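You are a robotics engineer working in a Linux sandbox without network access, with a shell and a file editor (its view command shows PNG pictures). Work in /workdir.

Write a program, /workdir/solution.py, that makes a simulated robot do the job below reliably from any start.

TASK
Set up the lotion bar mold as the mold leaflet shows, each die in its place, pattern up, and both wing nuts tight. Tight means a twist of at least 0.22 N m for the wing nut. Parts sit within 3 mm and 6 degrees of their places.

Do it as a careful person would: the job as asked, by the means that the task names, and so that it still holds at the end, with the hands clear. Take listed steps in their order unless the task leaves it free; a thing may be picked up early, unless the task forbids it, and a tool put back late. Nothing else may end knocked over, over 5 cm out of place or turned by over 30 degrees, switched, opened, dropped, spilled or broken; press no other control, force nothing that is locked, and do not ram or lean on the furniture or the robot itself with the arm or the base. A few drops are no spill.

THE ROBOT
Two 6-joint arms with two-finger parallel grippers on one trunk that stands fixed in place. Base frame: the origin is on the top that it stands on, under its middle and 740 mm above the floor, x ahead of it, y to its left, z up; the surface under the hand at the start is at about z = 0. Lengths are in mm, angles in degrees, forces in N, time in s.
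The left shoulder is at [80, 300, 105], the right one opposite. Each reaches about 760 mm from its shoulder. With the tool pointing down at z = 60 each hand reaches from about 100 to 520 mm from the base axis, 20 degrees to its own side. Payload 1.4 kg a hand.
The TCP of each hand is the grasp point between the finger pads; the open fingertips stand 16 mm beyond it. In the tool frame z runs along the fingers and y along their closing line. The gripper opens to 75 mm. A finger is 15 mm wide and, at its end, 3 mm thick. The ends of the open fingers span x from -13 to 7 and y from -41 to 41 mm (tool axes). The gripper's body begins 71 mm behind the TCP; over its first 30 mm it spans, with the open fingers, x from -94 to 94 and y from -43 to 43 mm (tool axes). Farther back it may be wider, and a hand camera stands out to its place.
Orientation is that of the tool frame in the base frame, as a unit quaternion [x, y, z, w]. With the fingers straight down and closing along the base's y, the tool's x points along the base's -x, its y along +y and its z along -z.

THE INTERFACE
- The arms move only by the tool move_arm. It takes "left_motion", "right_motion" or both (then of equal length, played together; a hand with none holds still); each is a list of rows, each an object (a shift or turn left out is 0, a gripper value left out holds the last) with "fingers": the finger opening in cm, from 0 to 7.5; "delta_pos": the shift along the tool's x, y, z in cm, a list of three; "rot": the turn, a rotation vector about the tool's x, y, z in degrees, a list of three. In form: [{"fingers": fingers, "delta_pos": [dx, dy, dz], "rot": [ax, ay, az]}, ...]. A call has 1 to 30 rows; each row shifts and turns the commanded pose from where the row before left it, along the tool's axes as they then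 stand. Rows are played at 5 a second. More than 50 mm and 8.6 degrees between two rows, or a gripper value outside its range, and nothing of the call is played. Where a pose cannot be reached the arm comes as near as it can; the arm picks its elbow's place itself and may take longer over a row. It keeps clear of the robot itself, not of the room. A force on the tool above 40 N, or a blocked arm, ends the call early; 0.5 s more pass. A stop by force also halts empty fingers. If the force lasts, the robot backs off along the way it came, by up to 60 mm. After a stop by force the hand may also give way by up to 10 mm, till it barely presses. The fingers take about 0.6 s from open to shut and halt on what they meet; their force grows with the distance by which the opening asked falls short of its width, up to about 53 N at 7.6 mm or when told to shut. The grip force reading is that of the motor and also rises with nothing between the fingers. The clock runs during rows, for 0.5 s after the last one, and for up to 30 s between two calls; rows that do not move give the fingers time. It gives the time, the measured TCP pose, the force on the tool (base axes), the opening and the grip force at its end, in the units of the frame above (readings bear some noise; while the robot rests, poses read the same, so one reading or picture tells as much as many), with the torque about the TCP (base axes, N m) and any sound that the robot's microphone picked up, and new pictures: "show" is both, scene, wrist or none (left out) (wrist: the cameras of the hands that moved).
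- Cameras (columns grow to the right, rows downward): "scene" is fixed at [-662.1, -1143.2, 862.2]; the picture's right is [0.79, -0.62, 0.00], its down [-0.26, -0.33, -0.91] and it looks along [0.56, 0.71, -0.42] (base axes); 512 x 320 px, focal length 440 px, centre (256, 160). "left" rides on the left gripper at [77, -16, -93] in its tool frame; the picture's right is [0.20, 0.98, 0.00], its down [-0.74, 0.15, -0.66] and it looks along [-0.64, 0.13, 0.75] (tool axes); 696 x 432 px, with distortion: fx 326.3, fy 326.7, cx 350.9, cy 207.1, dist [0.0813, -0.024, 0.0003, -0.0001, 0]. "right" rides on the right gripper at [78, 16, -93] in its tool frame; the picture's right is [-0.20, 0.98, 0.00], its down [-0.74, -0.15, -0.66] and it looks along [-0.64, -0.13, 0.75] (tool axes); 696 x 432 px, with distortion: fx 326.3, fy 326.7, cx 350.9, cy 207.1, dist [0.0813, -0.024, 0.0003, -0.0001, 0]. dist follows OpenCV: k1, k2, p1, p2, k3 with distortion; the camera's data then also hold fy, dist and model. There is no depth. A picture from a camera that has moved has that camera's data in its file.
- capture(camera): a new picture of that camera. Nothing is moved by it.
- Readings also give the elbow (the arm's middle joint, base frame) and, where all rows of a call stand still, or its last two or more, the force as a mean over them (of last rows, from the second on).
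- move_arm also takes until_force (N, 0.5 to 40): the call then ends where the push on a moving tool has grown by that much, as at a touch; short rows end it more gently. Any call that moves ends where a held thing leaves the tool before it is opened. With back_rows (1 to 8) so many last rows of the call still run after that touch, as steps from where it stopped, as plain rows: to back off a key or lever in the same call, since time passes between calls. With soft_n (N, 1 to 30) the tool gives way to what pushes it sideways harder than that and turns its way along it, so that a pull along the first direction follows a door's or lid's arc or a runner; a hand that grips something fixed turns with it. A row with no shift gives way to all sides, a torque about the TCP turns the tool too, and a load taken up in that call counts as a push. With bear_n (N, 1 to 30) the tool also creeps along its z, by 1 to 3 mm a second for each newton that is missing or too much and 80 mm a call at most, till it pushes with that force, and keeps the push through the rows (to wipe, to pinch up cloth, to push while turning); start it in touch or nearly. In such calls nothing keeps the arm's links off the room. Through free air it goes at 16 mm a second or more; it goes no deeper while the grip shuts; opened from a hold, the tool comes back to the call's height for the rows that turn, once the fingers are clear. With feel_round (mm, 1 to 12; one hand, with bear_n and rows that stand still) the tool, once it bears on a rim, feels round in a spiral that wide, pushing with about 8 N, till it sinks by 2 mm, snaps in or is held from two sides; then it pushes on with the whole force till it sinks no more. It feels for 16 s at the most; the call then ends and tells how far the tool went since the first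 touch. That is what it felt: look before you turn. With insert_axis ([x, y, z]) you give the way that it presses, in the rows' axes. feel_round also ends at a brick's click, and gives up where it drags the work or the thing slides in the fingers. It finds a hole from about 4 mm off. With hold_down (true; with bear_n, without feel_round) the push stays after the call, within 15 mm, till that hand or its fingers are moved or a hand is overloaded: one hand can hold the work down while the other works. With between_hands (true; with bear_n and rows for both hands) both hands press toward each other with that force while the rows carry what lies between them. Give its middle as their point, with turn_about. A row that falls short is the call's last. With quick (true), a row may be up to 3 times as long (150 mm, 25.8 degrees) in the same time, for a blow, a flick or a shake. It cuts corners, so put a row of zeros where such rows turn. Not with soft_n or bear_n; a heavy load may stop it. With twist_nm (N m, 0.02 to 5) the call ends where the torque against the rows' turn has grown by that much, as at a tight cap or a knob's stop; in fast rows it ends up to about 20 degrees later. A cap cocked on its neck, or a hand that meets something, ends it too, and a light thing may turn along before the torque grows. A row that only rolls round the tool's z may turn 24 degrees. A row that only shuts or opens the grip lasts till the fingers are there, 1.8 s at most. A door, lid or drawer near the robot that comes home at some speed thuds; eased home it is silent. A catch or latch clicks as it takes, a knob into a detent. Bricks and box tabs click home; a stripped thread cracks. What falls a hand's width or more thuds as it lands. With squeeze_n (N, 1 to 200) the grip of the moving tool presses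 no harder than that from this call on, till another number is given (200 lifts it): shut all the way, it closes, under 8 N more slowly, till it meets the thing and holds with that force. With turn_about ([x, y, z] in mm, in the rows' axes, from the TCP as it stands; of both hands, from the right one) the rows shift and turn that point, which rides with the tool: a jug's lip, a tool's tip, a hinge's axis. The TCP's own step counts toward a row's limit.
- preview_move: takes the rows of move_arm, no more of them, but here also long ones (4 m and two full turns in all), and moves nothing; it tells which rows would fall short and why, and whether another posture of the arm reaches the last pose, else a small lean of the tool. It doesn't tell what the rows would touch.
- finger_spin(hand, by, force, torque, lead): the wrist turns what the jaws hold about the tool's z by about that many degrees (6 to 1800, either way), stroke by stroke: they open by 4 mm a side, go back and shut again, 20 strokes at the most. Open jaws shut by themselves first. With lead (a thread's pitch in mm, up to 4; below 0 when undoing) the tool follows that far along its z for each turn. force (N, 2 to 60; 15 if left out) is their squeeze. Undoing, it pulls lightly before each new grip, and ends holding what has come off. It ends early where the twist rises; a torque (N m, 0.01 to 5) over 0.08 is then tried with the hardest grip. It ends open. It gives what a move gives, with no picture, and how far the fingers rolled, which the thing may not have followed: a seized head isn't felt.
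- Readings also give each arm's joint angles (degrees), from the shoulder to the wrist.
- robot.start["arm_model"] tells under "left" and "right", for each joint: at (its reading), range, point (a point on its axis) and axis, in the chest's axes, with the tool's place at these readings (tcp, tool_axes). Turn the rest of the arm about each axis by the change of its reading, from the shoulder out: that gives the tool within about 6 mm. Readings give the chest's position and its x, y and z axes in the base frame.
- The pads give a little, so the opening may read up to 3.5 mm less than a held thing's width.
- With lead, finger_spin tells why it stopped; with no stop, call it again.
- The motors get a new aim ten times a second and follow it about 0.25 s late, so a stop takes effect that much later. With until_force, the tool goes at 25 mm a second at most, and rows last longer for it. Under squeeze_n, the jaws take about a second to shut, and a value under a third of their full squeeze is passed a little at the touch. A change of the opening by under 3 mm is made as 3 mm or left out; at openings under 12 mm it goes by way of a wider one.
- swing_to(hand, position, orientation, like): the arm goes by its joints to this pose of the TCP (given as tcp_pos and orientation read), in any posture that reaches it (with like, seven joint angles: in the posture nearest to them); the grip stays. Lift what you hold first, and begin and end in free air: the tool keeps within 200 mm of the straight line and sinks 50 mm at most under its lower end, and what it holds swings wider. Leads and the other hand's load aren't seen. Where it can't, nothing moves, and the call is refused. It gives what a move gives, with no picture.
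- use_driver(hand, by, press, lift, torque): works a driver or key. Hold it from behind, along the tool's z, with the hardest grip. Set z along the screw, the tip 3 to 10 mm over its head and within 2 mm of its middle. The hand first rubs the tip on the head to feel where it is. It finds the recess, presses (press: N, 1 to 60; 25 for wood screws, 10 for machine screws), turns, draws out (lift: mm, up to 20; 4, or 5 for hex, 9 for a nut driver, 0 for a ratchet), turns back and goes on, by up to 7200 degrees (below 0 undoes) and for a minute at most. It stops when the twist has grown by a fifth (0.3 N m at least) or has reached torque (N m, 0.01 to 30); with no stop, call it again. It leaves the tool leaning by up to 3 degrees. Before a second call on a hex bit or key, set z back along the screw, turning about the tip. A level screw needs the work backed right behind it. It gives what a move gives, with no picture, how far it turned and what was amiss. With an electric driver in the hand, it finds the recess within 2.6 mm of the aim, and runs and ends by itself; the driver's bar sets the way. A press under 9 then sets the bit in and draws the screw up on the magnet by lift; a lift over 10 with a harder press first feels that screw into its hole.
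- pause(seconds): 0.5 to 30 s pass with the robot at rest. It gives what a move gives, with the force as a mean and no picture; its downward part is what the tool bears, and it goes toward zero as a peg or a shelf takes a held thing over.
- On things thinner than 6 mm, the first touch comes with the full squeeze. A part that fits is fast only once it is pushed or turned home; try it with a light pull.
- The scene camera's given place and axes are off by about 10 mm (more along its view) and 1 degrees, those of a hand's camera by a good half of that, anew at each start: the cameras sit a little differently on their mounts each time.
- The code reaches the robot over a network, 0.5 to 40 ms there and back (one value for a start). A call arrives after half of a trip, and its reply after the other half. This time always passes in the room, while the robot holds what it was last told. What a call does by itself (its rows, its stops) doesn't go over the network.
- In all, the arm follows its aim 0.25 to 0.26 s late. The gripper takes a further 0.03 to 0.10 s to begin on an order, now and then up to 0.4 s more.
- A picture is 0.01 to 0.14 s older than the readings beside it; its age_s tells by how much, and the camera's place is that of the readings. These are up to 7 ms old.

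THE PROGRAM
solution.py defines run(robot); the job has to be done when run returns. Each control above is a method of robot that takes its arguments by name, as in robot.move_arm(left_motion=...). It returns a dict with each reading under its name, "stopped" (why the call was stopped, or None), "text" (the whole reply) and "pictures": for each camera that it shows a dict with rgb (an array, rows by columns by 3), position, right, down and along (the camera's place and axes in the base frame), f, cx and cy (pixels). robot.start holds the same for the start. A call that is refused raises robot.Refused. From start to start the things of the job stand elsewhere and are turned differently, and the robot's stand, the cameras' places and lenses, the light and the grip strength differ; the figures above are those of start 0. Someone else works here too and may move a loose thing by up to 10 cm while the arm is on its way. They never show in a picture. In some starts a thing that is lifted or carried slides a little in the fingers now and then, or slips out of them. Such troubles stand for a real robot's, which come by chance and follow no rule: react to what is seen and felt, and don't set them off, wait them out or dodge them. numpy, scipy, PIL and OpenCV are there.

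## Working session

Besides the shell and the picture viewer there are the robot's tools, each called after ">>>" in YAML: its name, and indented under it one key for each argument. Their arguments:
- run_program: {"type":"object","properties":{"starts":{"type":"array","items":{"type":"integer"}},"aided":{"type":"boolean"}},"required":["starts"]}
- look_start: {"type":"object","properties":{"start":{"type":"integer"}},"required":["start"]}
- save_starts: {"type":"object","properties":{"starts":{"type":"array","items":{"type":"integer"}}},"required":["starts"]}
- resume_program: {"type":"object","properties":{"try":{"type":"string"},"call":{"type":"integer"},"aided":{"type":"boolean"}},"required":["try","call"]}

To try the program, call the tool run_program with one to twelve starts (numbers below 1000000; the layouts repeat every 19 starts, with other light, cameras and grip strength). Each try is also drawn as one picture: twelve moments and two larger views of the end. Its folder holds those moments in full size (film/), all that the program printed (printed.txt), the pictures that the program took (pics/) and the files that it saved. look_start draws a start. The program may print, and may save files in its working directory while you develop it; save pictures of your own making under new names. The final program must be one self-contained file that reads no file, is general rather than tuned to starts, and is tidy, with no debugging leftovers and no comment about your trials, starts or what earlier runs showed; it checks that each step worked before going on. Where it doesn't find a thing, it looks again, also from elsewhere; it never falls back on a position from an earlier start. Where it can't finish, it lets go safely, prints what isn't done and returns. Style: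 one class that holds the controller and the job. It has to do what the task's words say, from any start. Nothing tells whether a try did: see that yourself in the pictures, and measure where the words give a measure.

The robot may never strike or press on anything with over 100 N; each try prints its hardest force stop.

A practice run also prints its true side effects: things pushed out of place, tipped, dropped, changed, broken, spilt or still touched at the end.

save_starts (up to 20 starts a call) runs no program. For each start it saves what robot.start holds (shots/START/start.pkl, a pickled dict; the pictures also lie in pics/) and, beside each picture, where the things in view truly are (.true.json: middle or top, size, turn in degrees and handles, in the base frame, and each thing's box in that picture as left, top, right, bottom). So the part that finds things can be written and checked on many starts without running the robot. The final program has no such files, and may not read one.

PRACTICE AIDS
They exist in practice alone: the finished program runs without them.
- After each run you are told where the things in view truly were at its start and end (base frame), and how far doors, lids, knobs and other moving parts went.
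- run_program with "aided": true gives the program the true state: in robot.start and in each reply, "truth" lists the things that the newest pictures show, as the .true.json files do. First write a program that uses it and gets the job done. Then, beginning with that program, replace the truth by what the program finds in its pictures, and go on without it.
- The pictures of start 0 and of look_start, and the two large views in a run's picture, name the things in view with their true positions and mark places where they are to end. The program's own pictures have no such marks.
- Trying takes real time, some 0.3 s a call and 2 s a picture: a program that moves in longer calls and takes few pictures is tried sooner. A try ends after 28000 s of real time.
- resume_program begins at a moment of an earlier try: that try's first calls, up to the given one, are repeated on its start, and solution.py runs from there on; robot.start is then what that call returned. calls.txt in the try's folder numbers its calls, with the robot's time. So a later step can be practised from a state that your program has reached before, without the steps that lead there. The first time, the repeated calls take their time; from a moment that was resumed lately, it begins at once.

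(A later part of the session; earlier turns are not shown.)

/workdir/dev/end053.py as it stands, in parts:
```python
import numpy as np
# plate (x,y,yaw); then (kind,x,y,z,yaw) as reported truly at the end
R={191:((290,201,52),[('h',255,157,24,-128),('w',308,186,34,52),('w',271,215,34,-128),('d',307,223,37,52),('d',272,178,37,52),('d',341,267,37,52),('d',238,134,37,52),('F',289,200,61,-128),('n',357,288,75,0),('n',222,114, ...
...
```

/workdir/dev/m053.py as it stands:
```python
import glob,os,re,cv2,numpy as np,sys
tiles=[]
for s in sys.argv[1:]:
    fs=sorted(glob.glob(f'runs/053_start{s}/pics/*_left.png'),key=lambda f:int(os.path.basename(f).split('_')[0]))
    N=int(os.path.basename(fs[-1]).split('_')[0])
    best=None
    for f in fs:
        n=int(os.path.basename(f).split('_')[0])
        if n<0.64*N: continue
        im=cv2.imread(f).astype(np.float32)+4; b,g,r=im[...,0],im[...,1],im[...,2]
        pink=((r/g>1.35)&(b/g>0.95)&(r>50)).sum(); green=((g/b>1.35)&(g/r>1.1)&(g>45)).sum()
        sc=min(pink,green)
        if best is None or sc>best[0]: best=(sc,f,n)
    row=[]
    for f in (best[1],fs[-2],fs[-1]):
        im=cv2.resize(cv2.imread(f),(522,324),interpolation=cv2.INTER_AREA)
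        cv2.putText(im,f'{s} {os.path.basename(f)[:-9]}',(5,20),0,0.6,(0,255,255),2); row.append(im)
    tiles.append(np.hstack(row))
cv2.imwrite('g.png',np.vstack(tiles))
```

View /workdir/g1.png

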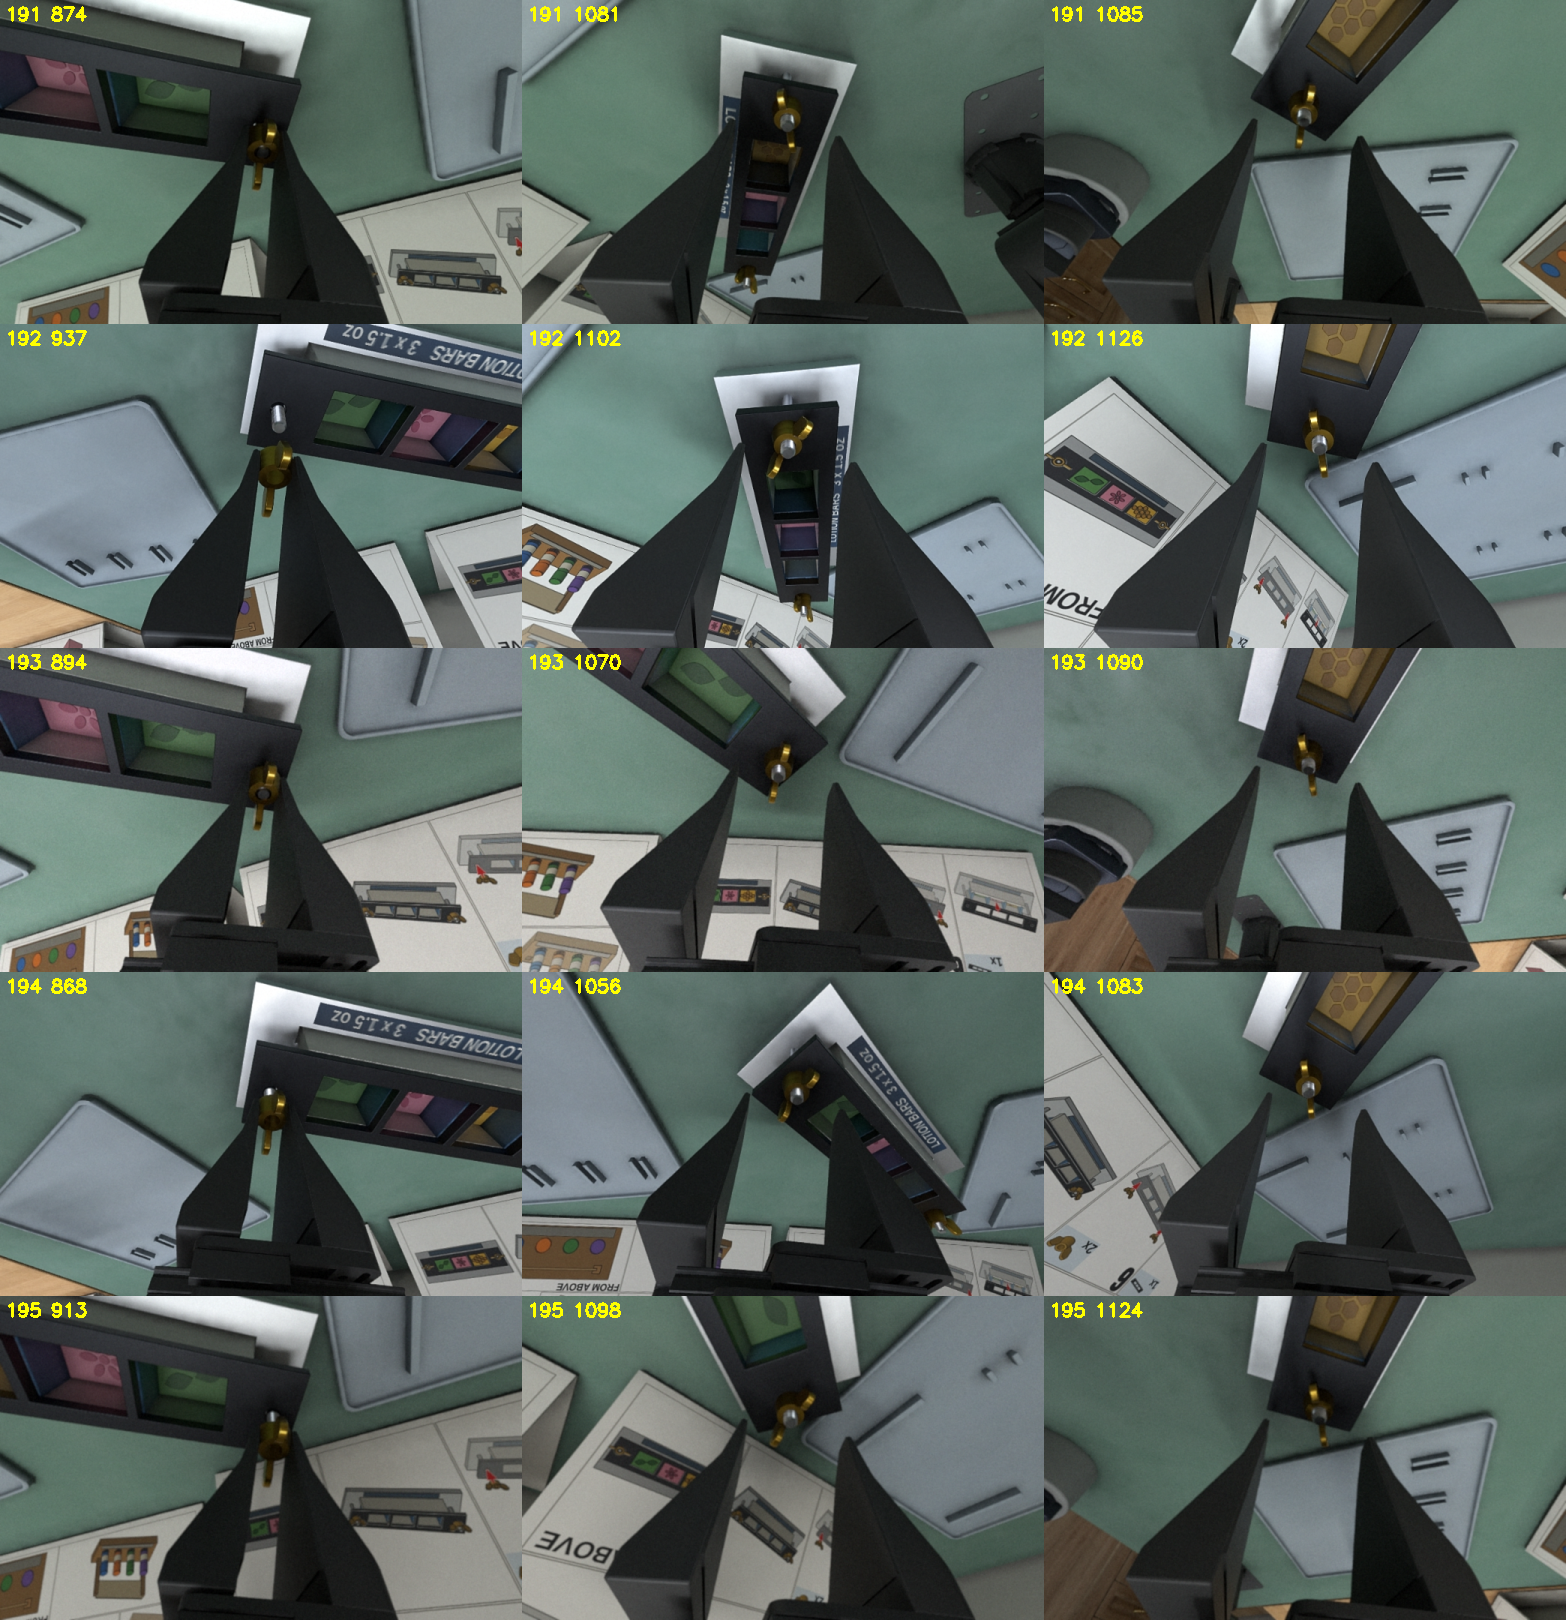

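View /workdir/g2.png

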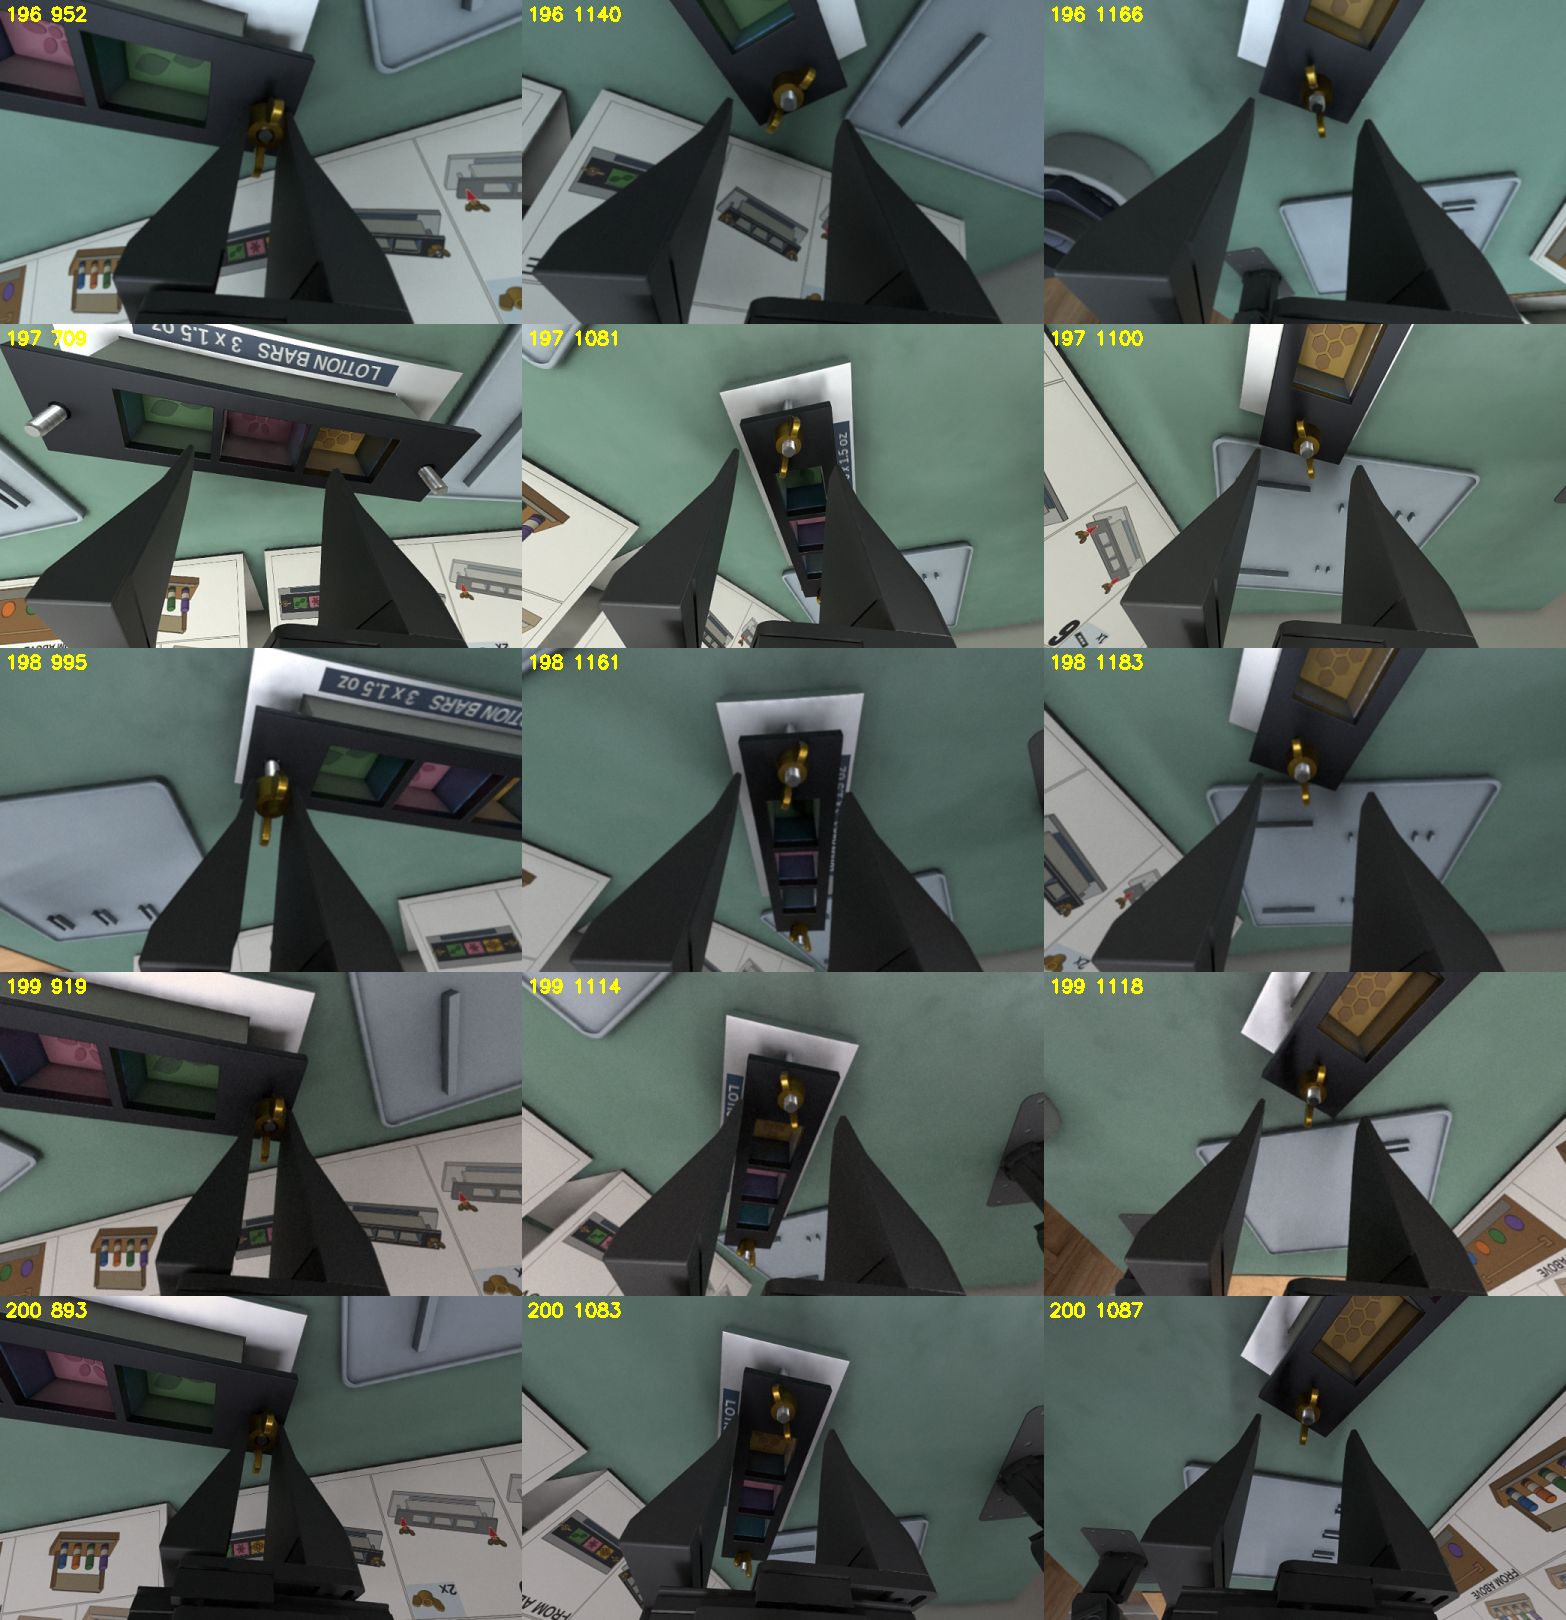

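>>> run_program:
  starts: [201,202,203,204,205,206,207,208,209]
  aided: false

```text
start 201: the program ran to its end; ended at 1314 s after 1037 calls; force stops 0; side effects: none; picture: runs/054_start201/film.png
truly, at the start (base frame, mm): mold plate middle [337.0, 156.0, 43.0], turned -158.0 degrees; honeycomb die middle [261.0, -197.0, 12.0], turned -109.0 degrees; flower die middle [232.0, -280.0, 12.0], turned -109.0 degrees; leaf die middle [290.0, -114.0, 12.0], turned -109.0 degrees; grooved side wall middle [225.0, 457.0, 28.0], turned -102.0 degrees; grooved side wall middle [293.0, 442.0, 28.0], turned -102.0 degrees; divider middle [445.0, -157.0, 25.0], turned -109.0 degrees; divider middle [423.0, -219.0, 25.0], turned -109.0 degrees; divider middle [401.0, -281.0, 25.0], turned -109.0 degrees; divider middle [379.0, -344.0, 25.0], turned -109.0 degrees; clamp frame middle [381.0, 423.0, 19.0], turned -102.0 degrees; wing nut middle [349.0, -175.0, 16.0], turned -109.0 degrees; wing nut middle [315.0, -269.0, 16.0], turned -109.0 degrees; mold die tray middle [337.0, -224.0, 7.0], turned -109.0 degrees; mold wall tray middle [308.0, 439.0, 8.0], turned -102.0 degrees; mold leaflet middle [599.0, 395.0, 133.0], turned -92.0 degrees
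truly, at the end (base frame, mm): mold plate middle [335.0, 132.0, 43.0], turned -128.0 degrees; honeycomb die middle [369.0, 176.0, 24.0], turned 52.0 degrees; flower die middle [335.0, 133.0, 24.0], turned -127.0 degrees; leaf die middle [301.0, 88.0, 24.0], turned -128.0 degrees; grooved side wall middle [317.0, 147.0, 34.0], turned -128.0 degrees; grooved side wall middle [354.0, 118.0, 34.0], turned 52.0 degrees; divider middle [386.0, 199.0, 37.0], turned 52.0 degrees; clamp frame middle [336.0, 133.0, 61.0], turned -128.0 degrees; wing nut middle [268.0, 45.0, 75.0], turned -94.0 degrees; wing nut middle [403.0, 219.0, 75.0], turned -97.0 degrees; mold die tray middle [337.0, -224.0, 7.0], turned -109.0 degrees; mold wall tray middle [308.0, 439.0, 8.0], turned -102.0 degrees; mold leaflet middle [599.0, 395.0, 133.0], turned -92.0 degrees; stick leaflet middle [637.0, -120.0, 133.0], turned -90.0 degrees
The mold is set up and both wing nuts are tight.

start 202: the program ran to its end; ended at 1341 s after 1033 calls; force stops 0; side effects: none; picture: runs/054_start202/film.png
truly, at the start (base frame, mm): mold plate middle [371.0, 174.0, 43.0], turned -164.0 degrees; honeycomb die middle [266.0, -92.0, 12.0], turned -99.0 degrees; flower die middle [252.0, -179.0, 12.0], turned -99.0 degrees; leaf die middle [279.0, -5.0, 12.0], turned -99.0 degrees; grooved side wall middle [248.0, 603.0, 28.0], turned -117.0 degrees; grooved side wall middle [310.0, 571.0, 28.0], turned -117.0 degrees; divider middle [439.0, -19.0, 25.0], turned -99.0 degrees; divider middle [429.0, -84.0, 25.0], turned -99.0 degrees; divider middle [419.0, -149.0, 25.0], turned -99.0 degrees; divider middle [408.0, -215.0, 25.0], turned -99.0 degrees; clamp frame middle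 [390.0, 529.0, 19.0], turned -117.0 degrees; wing nut middle [347.0, -54.0, 16.0], turned -99.0 degrees; wing nut middle [332.0, -153.0, 16.0], turned -99.0 degrees; mold die tray middle [345.0, -104.0, 7.0], turned -99.0 degrees; mold leaflet middle [625.0, 458.0, 133.0], turned -89.0 degrees; mold wall tray middle [324.0, 564.0, 8.0], turned -117.0 degrees
truly, at the end (base frame, mm): mold plate middle [354.0, 195.0, 43.0], turned -116.0 degrees; honeycomb die middle [378.0, 245.0, 24.0], turned 64.0 degrees; leaf die middle [329.0, 145.0, 24.0], turned -116.0 degrees; grooved side wall middle [375.0, 185.0, 34.0], turned 64.0 degrees; grooved side wall middle [333.0, 205.0, 34.0], turned -116.0 degrees; divider middle [391.0, 270.0, 37.0], turned 64.0 degrees; clamp frame middle [354.0, 196.0, 61.0], turned -116.0 degrees; wing nut middle [403.0, 294.0, 75.0], turned -82.0 degrees; mold die tray middle [345.0, -104.0, 7.0], turned -99.0 degrees; mold wall tray middle [324.0, 564.0, 8.0], turned -117.0 degrees; mold leaflet middle [625.0, 458.0, 133.0], turned -89.0 degrees; stick leaflet middle [637.0, -20.0, 133.0], turned -90.0 degrees
The mold is set up and both wing nuts are tight.

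start 203: the program ran to its end; ended at 1403 s after 1096 calls; force stops 0; side effects: none; picture: runs/054_start203/film.png
truly, at the start (base frame, mm): mold plate middle [342.0, 95.0, 43.0], turned -39.0 degrees; honeycomb die middle [249.0, -224.0, 12.0], turned -86.0 degrees; flower die middle [255.0, -312.0, 12.0], turned -86.0 degrees; leaf die middle [243.0, -137.0, 12.0], turned -86.0 degrees; grooved side wall middle [247.0, 435.0, 28.0], turned -75.0 degrees; grooved side wall middle [315.0, 453.0, 28.0], turned -75.0 degrees; divider middle [402.0, -115.0, 25.0], turned -86.0 degrees; divider middle [407.0, -181.0, 25.0], turned -86.0 degrees; divider middle [411.0, -246.0, 25.0], turned -86.0 degrees; divider middle [416.0, -312.0, 25.0], turned -86.0 degrees; clamp frame middle [402.0, 475.0, 19.0], turned -75.0 degrees; wing nut middle [321.0, -169.0, 16.0], turned -86.0 degrees; wing nut middle [327.0, -269.0, 16.0], turned -86.0 degrees; mold die tray middle [329.0, -219.0, 7.0], turned -86.0 degrees; mold wall tray middle [329.0, 456.0, 8.0], turned -75.0 degrees; mold leaflet middle [623.0, 322.0, 133.0], turned -88.0 degrees
truly, at the end (base frame, mm): mold plate middle [372.0, 155.0, 43.0], turned -115.0 degrees; honeycomb die middle [396.0, 206.0, 24.0], turned 65.0 degrees; flower die middle [372.0, 155.0, 24.0], turned -115.0 degrees; leaf die middle [349.0, 104.0, 24.0], turned -115.0 degrees; grooved side wall middle [351.0, 165.0, 34.0], turned -115.0 degrees; grooved side wall middle [394.0, 145.0, 34.0], turned 65.0 degrees; divider middle [407.0, 231.0, 37.0], turned 65.0 degrees; clamp frame middle [372.0, 155.0, 61.0], turned -115.0 degrees; wing nut middle [326.0, 55.0, 75.0], turned -75.0 degrees; wing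 nut middle [419.0, 254.0, 75.0], turned 97.0 degrees; mold die tray middle [329.0, -219.0, 7.0], turned -86.0 degrees; mold wall tray middle [329.0, 456.0, 8.0], turned -75.0 degrees; mold leaflet middle [623.0, 322.0, 133.0], turned -88.0 degrees; stick leaflet middle [637.0, -120.0, 133.0], turned -90.0 degrees
The mold is set up and both wing nuts are tight.

start 204: the program ran to its end; ended at 1406 s after 1077 calls; force stops 0; side effects: none; picture: runs/054_start204/film.png
truly, at the start (base frame, mm): mold plate middle [319.0, 139.0, 43.0], turned -145.0 degrees; honeycomb die middle [279.0, -142.0, 12.0], turned -91.0 degrees; flower die middle [278.0, -230.0, 12.0], turned -91.0 degrees; grooved side wall middle [230.0, 424.0, 28.0], turned -73.0 degrees; grooved side wall middle [297.0, 444.0, 28.0], turned -73.0 degrees; divider middle [440.0, -44.0, 25.0], turned -91.0 degrees; divider middle [439.0, -110.0, 25.0], turned -91.0 degrees; divider middle [439.0, -176.0, 25.0], turned -91.0 degrees; divider middle [438.0, -242.0, 25.0], turned -91.0 degrees; clamp frame middle [383.0, 469.0, 19.0], turned -73.0 degrees; wing nut middle [354.0, -92.0, 16.0], turned -91.0 degrees; wing nut middle [353.0, -192.0, 16.0], turned -91.0 degrees; mold die tray middle [359.0, -142.0, 7.0], turned -91.0 degrees; mold wall tray middle [311.0, 448.0, 8.0], turned -73.0 degrees; mold leaflet middle [605.0, 450.0, 133.0], turned -89.0 degrees; stick leaflet middle [637.0, -70.0, 133.0], turned -90.0 degrees
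truly, at the end (base frame, mm): mold plate middle [289.0, 159.0, 43.0], turned -130.0 degrees; honeycomb die middle [325.0, 202.0, 24.0], turned 50.0 degrees; grooved side wall middle [272.0, 174.0, 34.0], turned -130.0 degrees; grooved side wall middle [308.0, 144.0, 34.0], turned 50.0 degrees; divider middle [236.0, 95.0, 37.0], turned 51.0 degrees; divider middle [343.0, 223.0, 37.0], turned 50.0 degrees; clamp frame middle [290.0, 159.0, 61.0], turned -130.0 degrees; wing nut middle [219.0, 74.0, 75.0], turned -87.0 degrees; wing nut middle [360.0, 243.0, 75.0], turned -93.0 degrees; mold wall tray middle [311.0, 448.0, 8.0], turned -73.0 degrees; mold die tray middle [359.0, -142.0, 7.0], turned -91.0 degrees; mold leaflet middle [605.0, 450.0, 133.0], turned -89.0 degrees; stick leaflet middle [637.0, -70.0, 133.0], turned -90.0 degrees
The mold is set up and both wing nuts are tight.

start 205: the program ran to its end; ended at 1358 s after 1065 calls; force stops 0; side effects: none; picture: runs/054_start205/film.png
truly, at the start (base frame, mm): mold plate middle [321.0, 138.0, 43.0], turned -158.0 degrees; honeycomb die middle [261.0, -230.0, 12.0], turned -101.0 degrees; flower die middle [244.0, -316.0, 12.0], turned -101.0 degrees; grooved side wall middle [240.0, 458.0, 28.0], turned -94.0 degrees; grooved side wall middle [310.0, 453.0, 28.0], turned -94.0 degrees; divider middle [437.0, -163.0, 25.0], turned -101.0 degrees; divider middle [425.0, -228.0, 25.0], turned -101.0 degrees; divider middle [412.0, -293.0, 25.0], turned -101.0 degrees; divider middle [399.0, -358.0, 25.0], turned -101.0 degrees; clamp frame middle [400.0, 448.0, 19.0], turned -94.0 degrees; wing nut middle [345.0, -195.0, 16.0], turned -101.0 degrees; wing nut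 middle [325.0, -293.0, 16.0], turned -101.0 degrees; mold die tray middle [340.0, -245.0, 7.0], turned -101.0 degrees; mold leaflet middle [597.0, 361.0, 133.0], turned -91.0 degrees; mold wall tray middle [325.0, 452.0, 8.0], turned -94.0 degrees; stick leaflet middle [637.0, -120.0, 133.0], turned -90.0 degrees
truly, at the end (base frame, mm): mold plate middle [334.0, 132.0, 43.0], turned -134.0 degrees; honeycomb die middle [372.0, 173.0, 24.0], turned 46.0 degrees; grooved side wall middle [317.0, 148.0, 34.0], turned -134.0 degrees; grooved side wall middle [351.0, 116.0, 34.0], turned 46.0 degrees; divider middle [315.0, 112.0, 37.0], turned 46.0 degrees; divider middle [353.0, 152.0, 37.0], turned 46.0 degrees; divider middle [392.0, 193.0, 37.0], turned 46.0 degrees; divider middle [276.0, 72.0, 37.0], turned 46.0 degrees; clamp frame middle [334.0, 133.0, 61.0], turned -134.0 degrees; wing nut middle [258.0, 53.0, 75.0], turned -105.0 degrees; wing nut middle [410.0, 212.0, 75.0], turned -107.0 degrees; mold die tray middle [340.0, -245.0, 7.0], turned -101.0 degrees; mold wall tray middle [325.0, 452.0, 8.0], turned -94.0 degrees; mold leaflet middle [597.0, 361.0, 133.0], turned -91.0 degrees; stick leaflet middle [637.0, -120.0, 133.0], turned -90.0 degrees
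The mold is set up and both wing nuts are tight.

start 206: the program ran to its end; ended at 1345 s after 1048 calls; force stops 0; side effects: none; picture: runs/054_start206/film.png
truly, at the start (base frame, mm): mold plate middle [295.0, 107.0, 43.0], turned 170.0 degrees; honeycomb die middle [283.0, -236.0, 12.0], turned -99.0 degrees; flower die middle [270.0, -323.0, 12.0], turned -99.0 degrees; leaf die middle [296.0, -149.0, 12.0], turned -99.0 degrees; grooved side wall middle [280.0, 420.0, 28.0], turned -91.0 degrees; grooved side wall middle [350.0, 420.0, 28.0], turned -91.0 degrees; divider middle [456.0, -162.0, 25.0], turned -99.0 degrees; divider middle [446.0, -227.0, 25.0], turned -99.0 degrees; divider middle [436.0, -292.0, 25.0], turned -99.0 degrees; divider middle [426.0, -358.0, 25.0], turned -99.0 degrees; clamp frame middle [440.0, 419.0, 19.0], turned -91.0 degrees; wing nut middle [365.0, -198.0, 16.0], turned -99.0 degrees; wing nut middle [350.0, -297.0, 16.0], turned -99.0 degrees; mold die tray middle [362.0, -248.0, 7.0], turned -99.0 degrees; mold wall tray middle [365.0, 419.0, 8.0], turned -91.0 degrees; mold leaflet middle [623.0, 330.0, 133.0], turned -89.0 degrees
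truly, at the end (base frame, mm): mold plate middle [322.0, 118.0, 43.0], turned -136.0 degrees; honeycomb die middle [362.0, 156.0, 24.0], turned 44.0 degrees; flower die middle [322.0, 117.0, 24.0], turned 44.0 degrees; leaf die middle [282.0, 79.0, 24.0], turned 44.0 degrees; grooved side wall middle [339.0, 101.0, 34.0], turned 44.0 degrees; grooved side wall middle [306.0, 134.0, 34.0], turned -136.0 degrees; divider middle [383.0, 176.0, 37.0], turned 44.0 degrees; clamp frame middle [323.0, 118.0, 61.0], turned -136.0 degrees; wing nut middle [243.0, 41.0, 75.0], turned 84.0 degrees; wing nut middle [402.0, 194.0, 75.0], turned -103.0 degrees; mold die tray middle [362.0, -248.0, 7.0], turned -99.0 degrees; mold wall tray middle [365.0, 419.0, 8.0], turned -91.0 degrees; mold leaflet middle [623.0, 330.0, 133.0], turned -89.0 degrees; stick leaflet middle [637.0, -120.0, 133.0], turned -90.0 degrees
The mold is set up and both wing nuts are tight.

start 207: the program ran to its end; ended at 1403 s after 1076 calls; force stops 0; side effects: none; picture: runs/054_start207/film.png
truly, at the start (base frame, mm): mold plate middle [358.0, 201.0, 43.0], turned -64.0 degrees; honeycomb die middle [243.0, -110.0, 12.0], turned -91.0 degrees; flower die middle [243.0, -198.0, 12.0], turned -91.0 degrees; leaf die middle [244.0, -22.0, 12.0], turned -91.0 degrees; grooved side wall middle [219.0, 577.0, 28.0], turned -105.0 degrees; divider middle [404.0, -12.0, 25.0], turned -91.0 degrees; divider middle [404.0, -78.0, 25.0], turned -91.0 degrees; divider middle [403.0, -144.0, 25.0], turned -91.0 degrees; divider middle [403.0, -210.0, 25.0], turned -91.0 degrees; clamp frame middle [374.0, 535.0, 19.0], turned -105.0 degrees; wing nut middle [319.0,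 -61.0, 16.0], turned -91.0 degrees; wing nut middle [318.0, -161.0, 16.0], turned -91.0 degrees; mold die tray middle [323.0, -111.0, 7.0], turned -91.0 degrees; mold leaflet middle [615.0, 459.0, 133.0], turned -88.0 degrees; mold wall tray middle [301.0, 555.0, 8.0], turned -105.0 degrees; stick leaflet middle [637.0, -20.0, 133.0], turned -90.0 degrees
truly, at the end (base frame, mm): mold plate middle [376.0, 236.0, 43.0], turned -105.0 degrees; honeycomb die middle [391.0, 289.0, 24.0], turned 75.0 degrees; flower die middle [376.0, 235.0, 24.0], turned 75.0 degrees; leaf die middle [362.0, 181.0, 24.0], turned -106.0 degrees; grooved side wall middle [399.0, 230.0, 34.0], turned 74.0 degrees; grooved side wall middle [354.0, 242.0, 34.0], turned -106.0 degrees; divider middle [368.0, 209.0, 37.0], turned 75.0 degrees; divider middle [383.0, 263.0, 37.0], turned 75.0 degrees; divider middle [399.0, 317.0, 37.0], turned 74.0 degrees; clamp frame middle [377.0, 236.0, 61.0], turned -105.0 degrees; wing nut middle [347.0, 129.0, 75.0], turned -71.0 degrees; wing nut middle [406.0, 342.0, 75.0], turned -75.0 degrees; mold die tray middle [324.0, -112.0, 7.0], turned -91.0 degrees; mold wall tray middle [301.0, 555.0, 8.0], turned -105.0 degrees; mold leaflet middle [615.0, 459.0, 133.0], turned -88.0 degrees; stick leaflet middle [637.0, -20.0, 133.0], turned -90.0 degrees
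The mold is set up and both wing nuts are tight.

start 208: the program ran to its end; ended at 1421 s after 1135 calls; force stops 0; side effects: none; picture: runs/054_start208/film.png
truly, at the start (base frame, mm): mold plate middle [321.0, 110.0, 43.0], turned -157.0 degrees; honeycomb die middle [246.0, -164.0, 12.0], turned -93.0 degrees; flower die middle [242.0, -252.0, 12.0], turned -93.0 degrees; leaf die middle [250.0, -76.0, 12.0], turned -93.0 degrees; grooved side wall middle [257.0, 423.0, 28.0], turned -100.0 degrees; grooved side wall middle [326.0, 411.0, 28.0], turned -100.0 degrees; divider middle [410.0, -73.0, 25.0], turned -93.0 degrees; divider middle [407.0, -138.0, 25.0], turned -93.0 degrees; divider middle [404.0, -204.0, 25.0], turned -93.0 degrees; divider middle [401.0, -270.0, 25.0], turned -93.0 degrees; clamp frame middle [415.0, 395.0, 19.0], turned -100.0 degrees; wing nut middle [323.0, -117.0, 16.0], turned -93.0 degrees; wing nut middle [318.0, -217.0, 16.0], turned -93.0 degrees; mold wall tray middle [341.0, 408.0, 8.0], turned -100.0 degrees; mold die tray middle [326.0, -168.0, 7.0], turned -93.0 degrees; mold leaflet middle [630.0, 339.0, 133.0], turned -89.0 degrees
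truly, at the end (base frame, mm): mold plate middle [315.0, 134.0, 43.0], turned -147.0 degrees; honeycomb die middle [362.0, 165.0, 24.0], turned 33.0 degrees; flower die middle [315.0, 134.0, 24.0], turned 33.0 degrees; leaf die middle [268.0, 104.0, 24.0], turned 33.0 degrees; grooved side wall middle [328.0, 115.0, 34.0], turned 33.0 degrees; grooved side wall middle [302.0, 154.0, 34.0], turned -147.0 degrees; divider middle [385.0, 180.0, 37.0], turned 33.0 degrees; clamp frame middle [315.0, 134.0, 61.0], turned -147.0 degrees; wing nut middle [223.0, 75.0, 75.0], turned 74.0 degrees; wing nut middle [407.0, 194.0, 75.0], turned -113.0 degrees; mold wall tray middle [341.0, 408.0, 8.0], turned -100.0 degrees; mold die tray middle [326.0, -168.0, 7.0], turned -93.0 degrees; mold leaflet middle [630.0, 339.0, 133.0], turned -89.0 degrees; stick leaflet middle [637.0, -120.0, 133.0], turned -90.0 degrees
The mold is set up and both wing nuts are tight.

start 209: the program ran to its end; ended at 1385 s after 1060 calls; force stops 0; side effects: none; picture: runs/054_start209/film.png
truly, at the start (base frame, mm): mold plate middle [310.0, 244.0, 43.0], turned -21.0 degrees; honeycomb die middle [242.0, -175.0, 12.0], turned -74.0 degrees; flower die middle [266.0, -259.0, 12.0], turned -74.0 degrees; leaf die middle [218.0, -90.0, 12.0], turned -74.0 degrees; grooved side wall middle [251.0, 583.0, 28.0], turned -112.0 degrees; grooved side wall middle [316.0, 557.0, 28.0], turned -112.0 degrees; divider middle [369.0, -36.0, 25.0], turned -74.0 degrees; divider middle [387.0, -99.0, 25.0], turned -74.0 degrees; divider middle [405.0, -163.0, 25.0], turned -74.0 degrees; divider middle [423.0, -226.0, 25.0], turned -74.0 degrees; clamp frame middle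 [400.0, 523.0, 19.0], turned -112.0 degrees; wing nut middle [300.0, -106.0, 16.0], turned -74.0 degrees; wing nut middle [327.0, -202.0, 16.0], turned -74.0 degrees; mold die tray middle [319.0, -153.0, 7.0], turned -74.0 degrees; mold wall tray middle [330.0, 552.0, 8.0], turned -112.0 degrees; mold leaflet middle [625.0, 495.0, 133.0], turned -90.0 degrees
truly, at the end (base frame, mm): mold plate middle [285.0, 214.0, 43.0], turned 60.0 degrees; honeycomb die middle [257.0, 166.0, 24.0], turned -121.0 degrees; flower die middle [285.0, 214.0, 24.0], turned -121.0 degrees; leaf die middle [313.0, 263.0, 24.0], turned 60.0 degrees; grooved side wall middle [305.0, 202.0, 34.0], turned 60.0 degrees; grooved side wall middle [265.0, 226.0, 34.0], turned -120.0 degrees; divider middle [243.0, 141.0, 37.0], turned 60.0 degrees; divider middle [271.0, 190.0, 37.0], turned 60.0 degrees; clamp frame middle [285.0, 214.0, 61.0], turned -120.0 degrees; wing nut middle [230.0, 119.0, 75.0], turned 91.0 degrees; mold die tray middle [319.0, -153.0, 7.0], turned -74.0 degrees; mold wall tray middle [330.0, 552.0, 8.0], turned -112.0 degrees; mold leaflet middle [625.0, 495.0, 133.0], turned -90.0 degrees
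The mold is set up and both wing nuts are tight.
```

```bash
cd /workdir; python3 - <<'E'
src=open('dev/end053.py').read()
new='''R={201:((335,132,-128),[('h',369,176,24,52),('f',335,133,24,-127),('l',301,88,24,-128),('w',317,147,34,-128),('w',354,118,34,52),('d',386,199,37,52),('F',336,133,61,-128),('n',268,45,75,0),('n',403,219,75,0)]),
202:((354,195,-116),[('h',378,245,24,64),('l',329,145,24,-116),('w',375,185,34,64),('w',333,205,34,-116),('d',391,270,37,64),('F',354,196,61,-116),('n',403,294,75,0)]),
203:((372,155,-115),[('h',396,206,24,65),('f',372,155,24,-115),('l',349,104,24,-115),('w',351,165,34,-115),('w',394,145,34,65),('d',407,231,37,65),('F',372,155,61,-115),('n',326,55,75,0),('n',419,254,75,0)]),
204:((289,159,-130),[('h',325,202,24,50),('w',272,174,34,-130),('w',308,144,34,50),('d',236,95,37,51),('d',343,223,37,50),('F',290,159,61,-130),('n',219,74,75,0),('n',360,243,75,0)]),
205:((334,132,-134),[('h',372,173,24,46),('w',317,148,34,-134),('w',351,116,34,46),('d',315,112,37,46),('d',353,152,37,46),('d',392,193,37,46),('d',276,72,37,46),('F',334,133,61,-134),('n',258,53,75,0),('n',410,212,75,0)]),
206:((322,118,-136),[('h',362,156,24,44),('f',322,117,24,44),('l',282,79,24,44),('w',339,101,34,44),('w',306,134,34,-136),('d',383,176,37,44),('F',323,118,61,-136),('n',243,41,75,0),('n',402,194,75,0)]),
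207:((376,236,-105),[('h',391,289,24,75),('f',376,235,24,75),('l',362,181,24,-106),('w',399,230,34,74),('w',354,242,34,-106),('d',368,209,37,75),('d',383,263,37,75),('d',399,317,37,74),('F',377,236,61,-105),('n',347,129,75,0),('n',406,342,75,0)]),
208:((315,134,-147),[('h',362,165,24,33),('f',315,134,24,33),('l',268,104,24,33),('w',328,115,34,33),('w',302,154,34,-147),('d',385,180,37,33),('F',315,134,61,-147),('n',223,75,75,0),('n',407,194,75,0)]),
209:((285,214,60),[('h',257,166,24,-121),('f',285,214,24,-121),('l',313,263,24,60),('w',305,202,34,60),('w',265,226,34,-120),('d',243,141,37,60),('d',271,190,37,60),('F',285,214,61,-120),('n',230,119,75,0)])}
'''
exec('import numpy as np\n'+new+src[src.index('SE={'):])
E
sed -i 's#runs/053_start{s}#runs/05[34]_start{s}#' dev/m053.py
python3 dev/m053.py 201 202 203 204 205; cp g.png g1.png; python3 dev/m053.py 206 207 208 209; cp g.png g2.png
cat > dev/m054.py <<'E'
# the picture that shows most of the four dividers before the frame goes on, for each run
import glob,os,cv2,numpy as np
tiles=[]
for s in range(191,210):
    fs=sorted(glob.glob(f'runs/05[34]_start{s}/pics/*_left.png'),key=lambda f:int(os.path.basename(f).split('_')[0]))
    N=int(os.path.basename(fs[-1]).split('_')[0]); best=None
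    for f in fs:
        n=int(os.path.basename(f).split('_')[0])
        if not 0.55*N<n<0.72*N: continue
        im=cv2.GaussianBlur(cv2.imread(f),(0,0),1.5).astype(np.float32)+4; b,g,r=im[...,0],im[...,1],im[...,2]
        blue=((b/r>1.6)&(b/g>1.1)&(b>70)).astype(np.uint8)
        st=cv2.connectedComponentsWithStats(blue)[2][1:,4]; st=np.sort(st)[::-1]
        pink=((r/g>1.35)&(b/g>0.95)&(r>50)).sum()
        sc=(st[3] if len(st)>3 else 0)*(pink>500)+pink*1e-4
        if best is None or sc>best[0]: best=(sc,f,n)
    im=cv2.resize(cv2.imread(best[1]),(435,270),interpolation=cv2.INTER_AREA); cv2.putText(im,f'{s} {best[2]}',(5,20),0,0.6,(0,255,255),2); tiles.append(im)
tiles.append(tiles[0]*0)
cv2.imwrite('g3.png',np.vstack([np.hstack(tiles[i:i+4]) for i in range(0,20,4)]))
E
python3 dev/m054.py; cmp solution.py runs/054_start209/solution.py && cmp solution.py runs/053_start191/solution.py && echo same
```

```text
201 9 of 12 listed; worst 1.4 mm, 1 deg
202 7 of 12 listed; worst 1.0 mm, 0 deg
203 9 of 12 listed; worst 1.0 mm, 0 deg
204 8 of 12 listed; worst 1.6 mm, 1 deg
205 10 of 12 listed; worst 1.3 mm, 0 deg
206 9 of 12 listed; worst 1.3 mm, 0 deg
207 11 of 12 listed; worst 1.6 mm, 1 deg
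208 9 of 12 listed; worst 1.0 mm, 0 deg
209 9 of 12 listed; worst 0.9 mm, 1 deg
same
```

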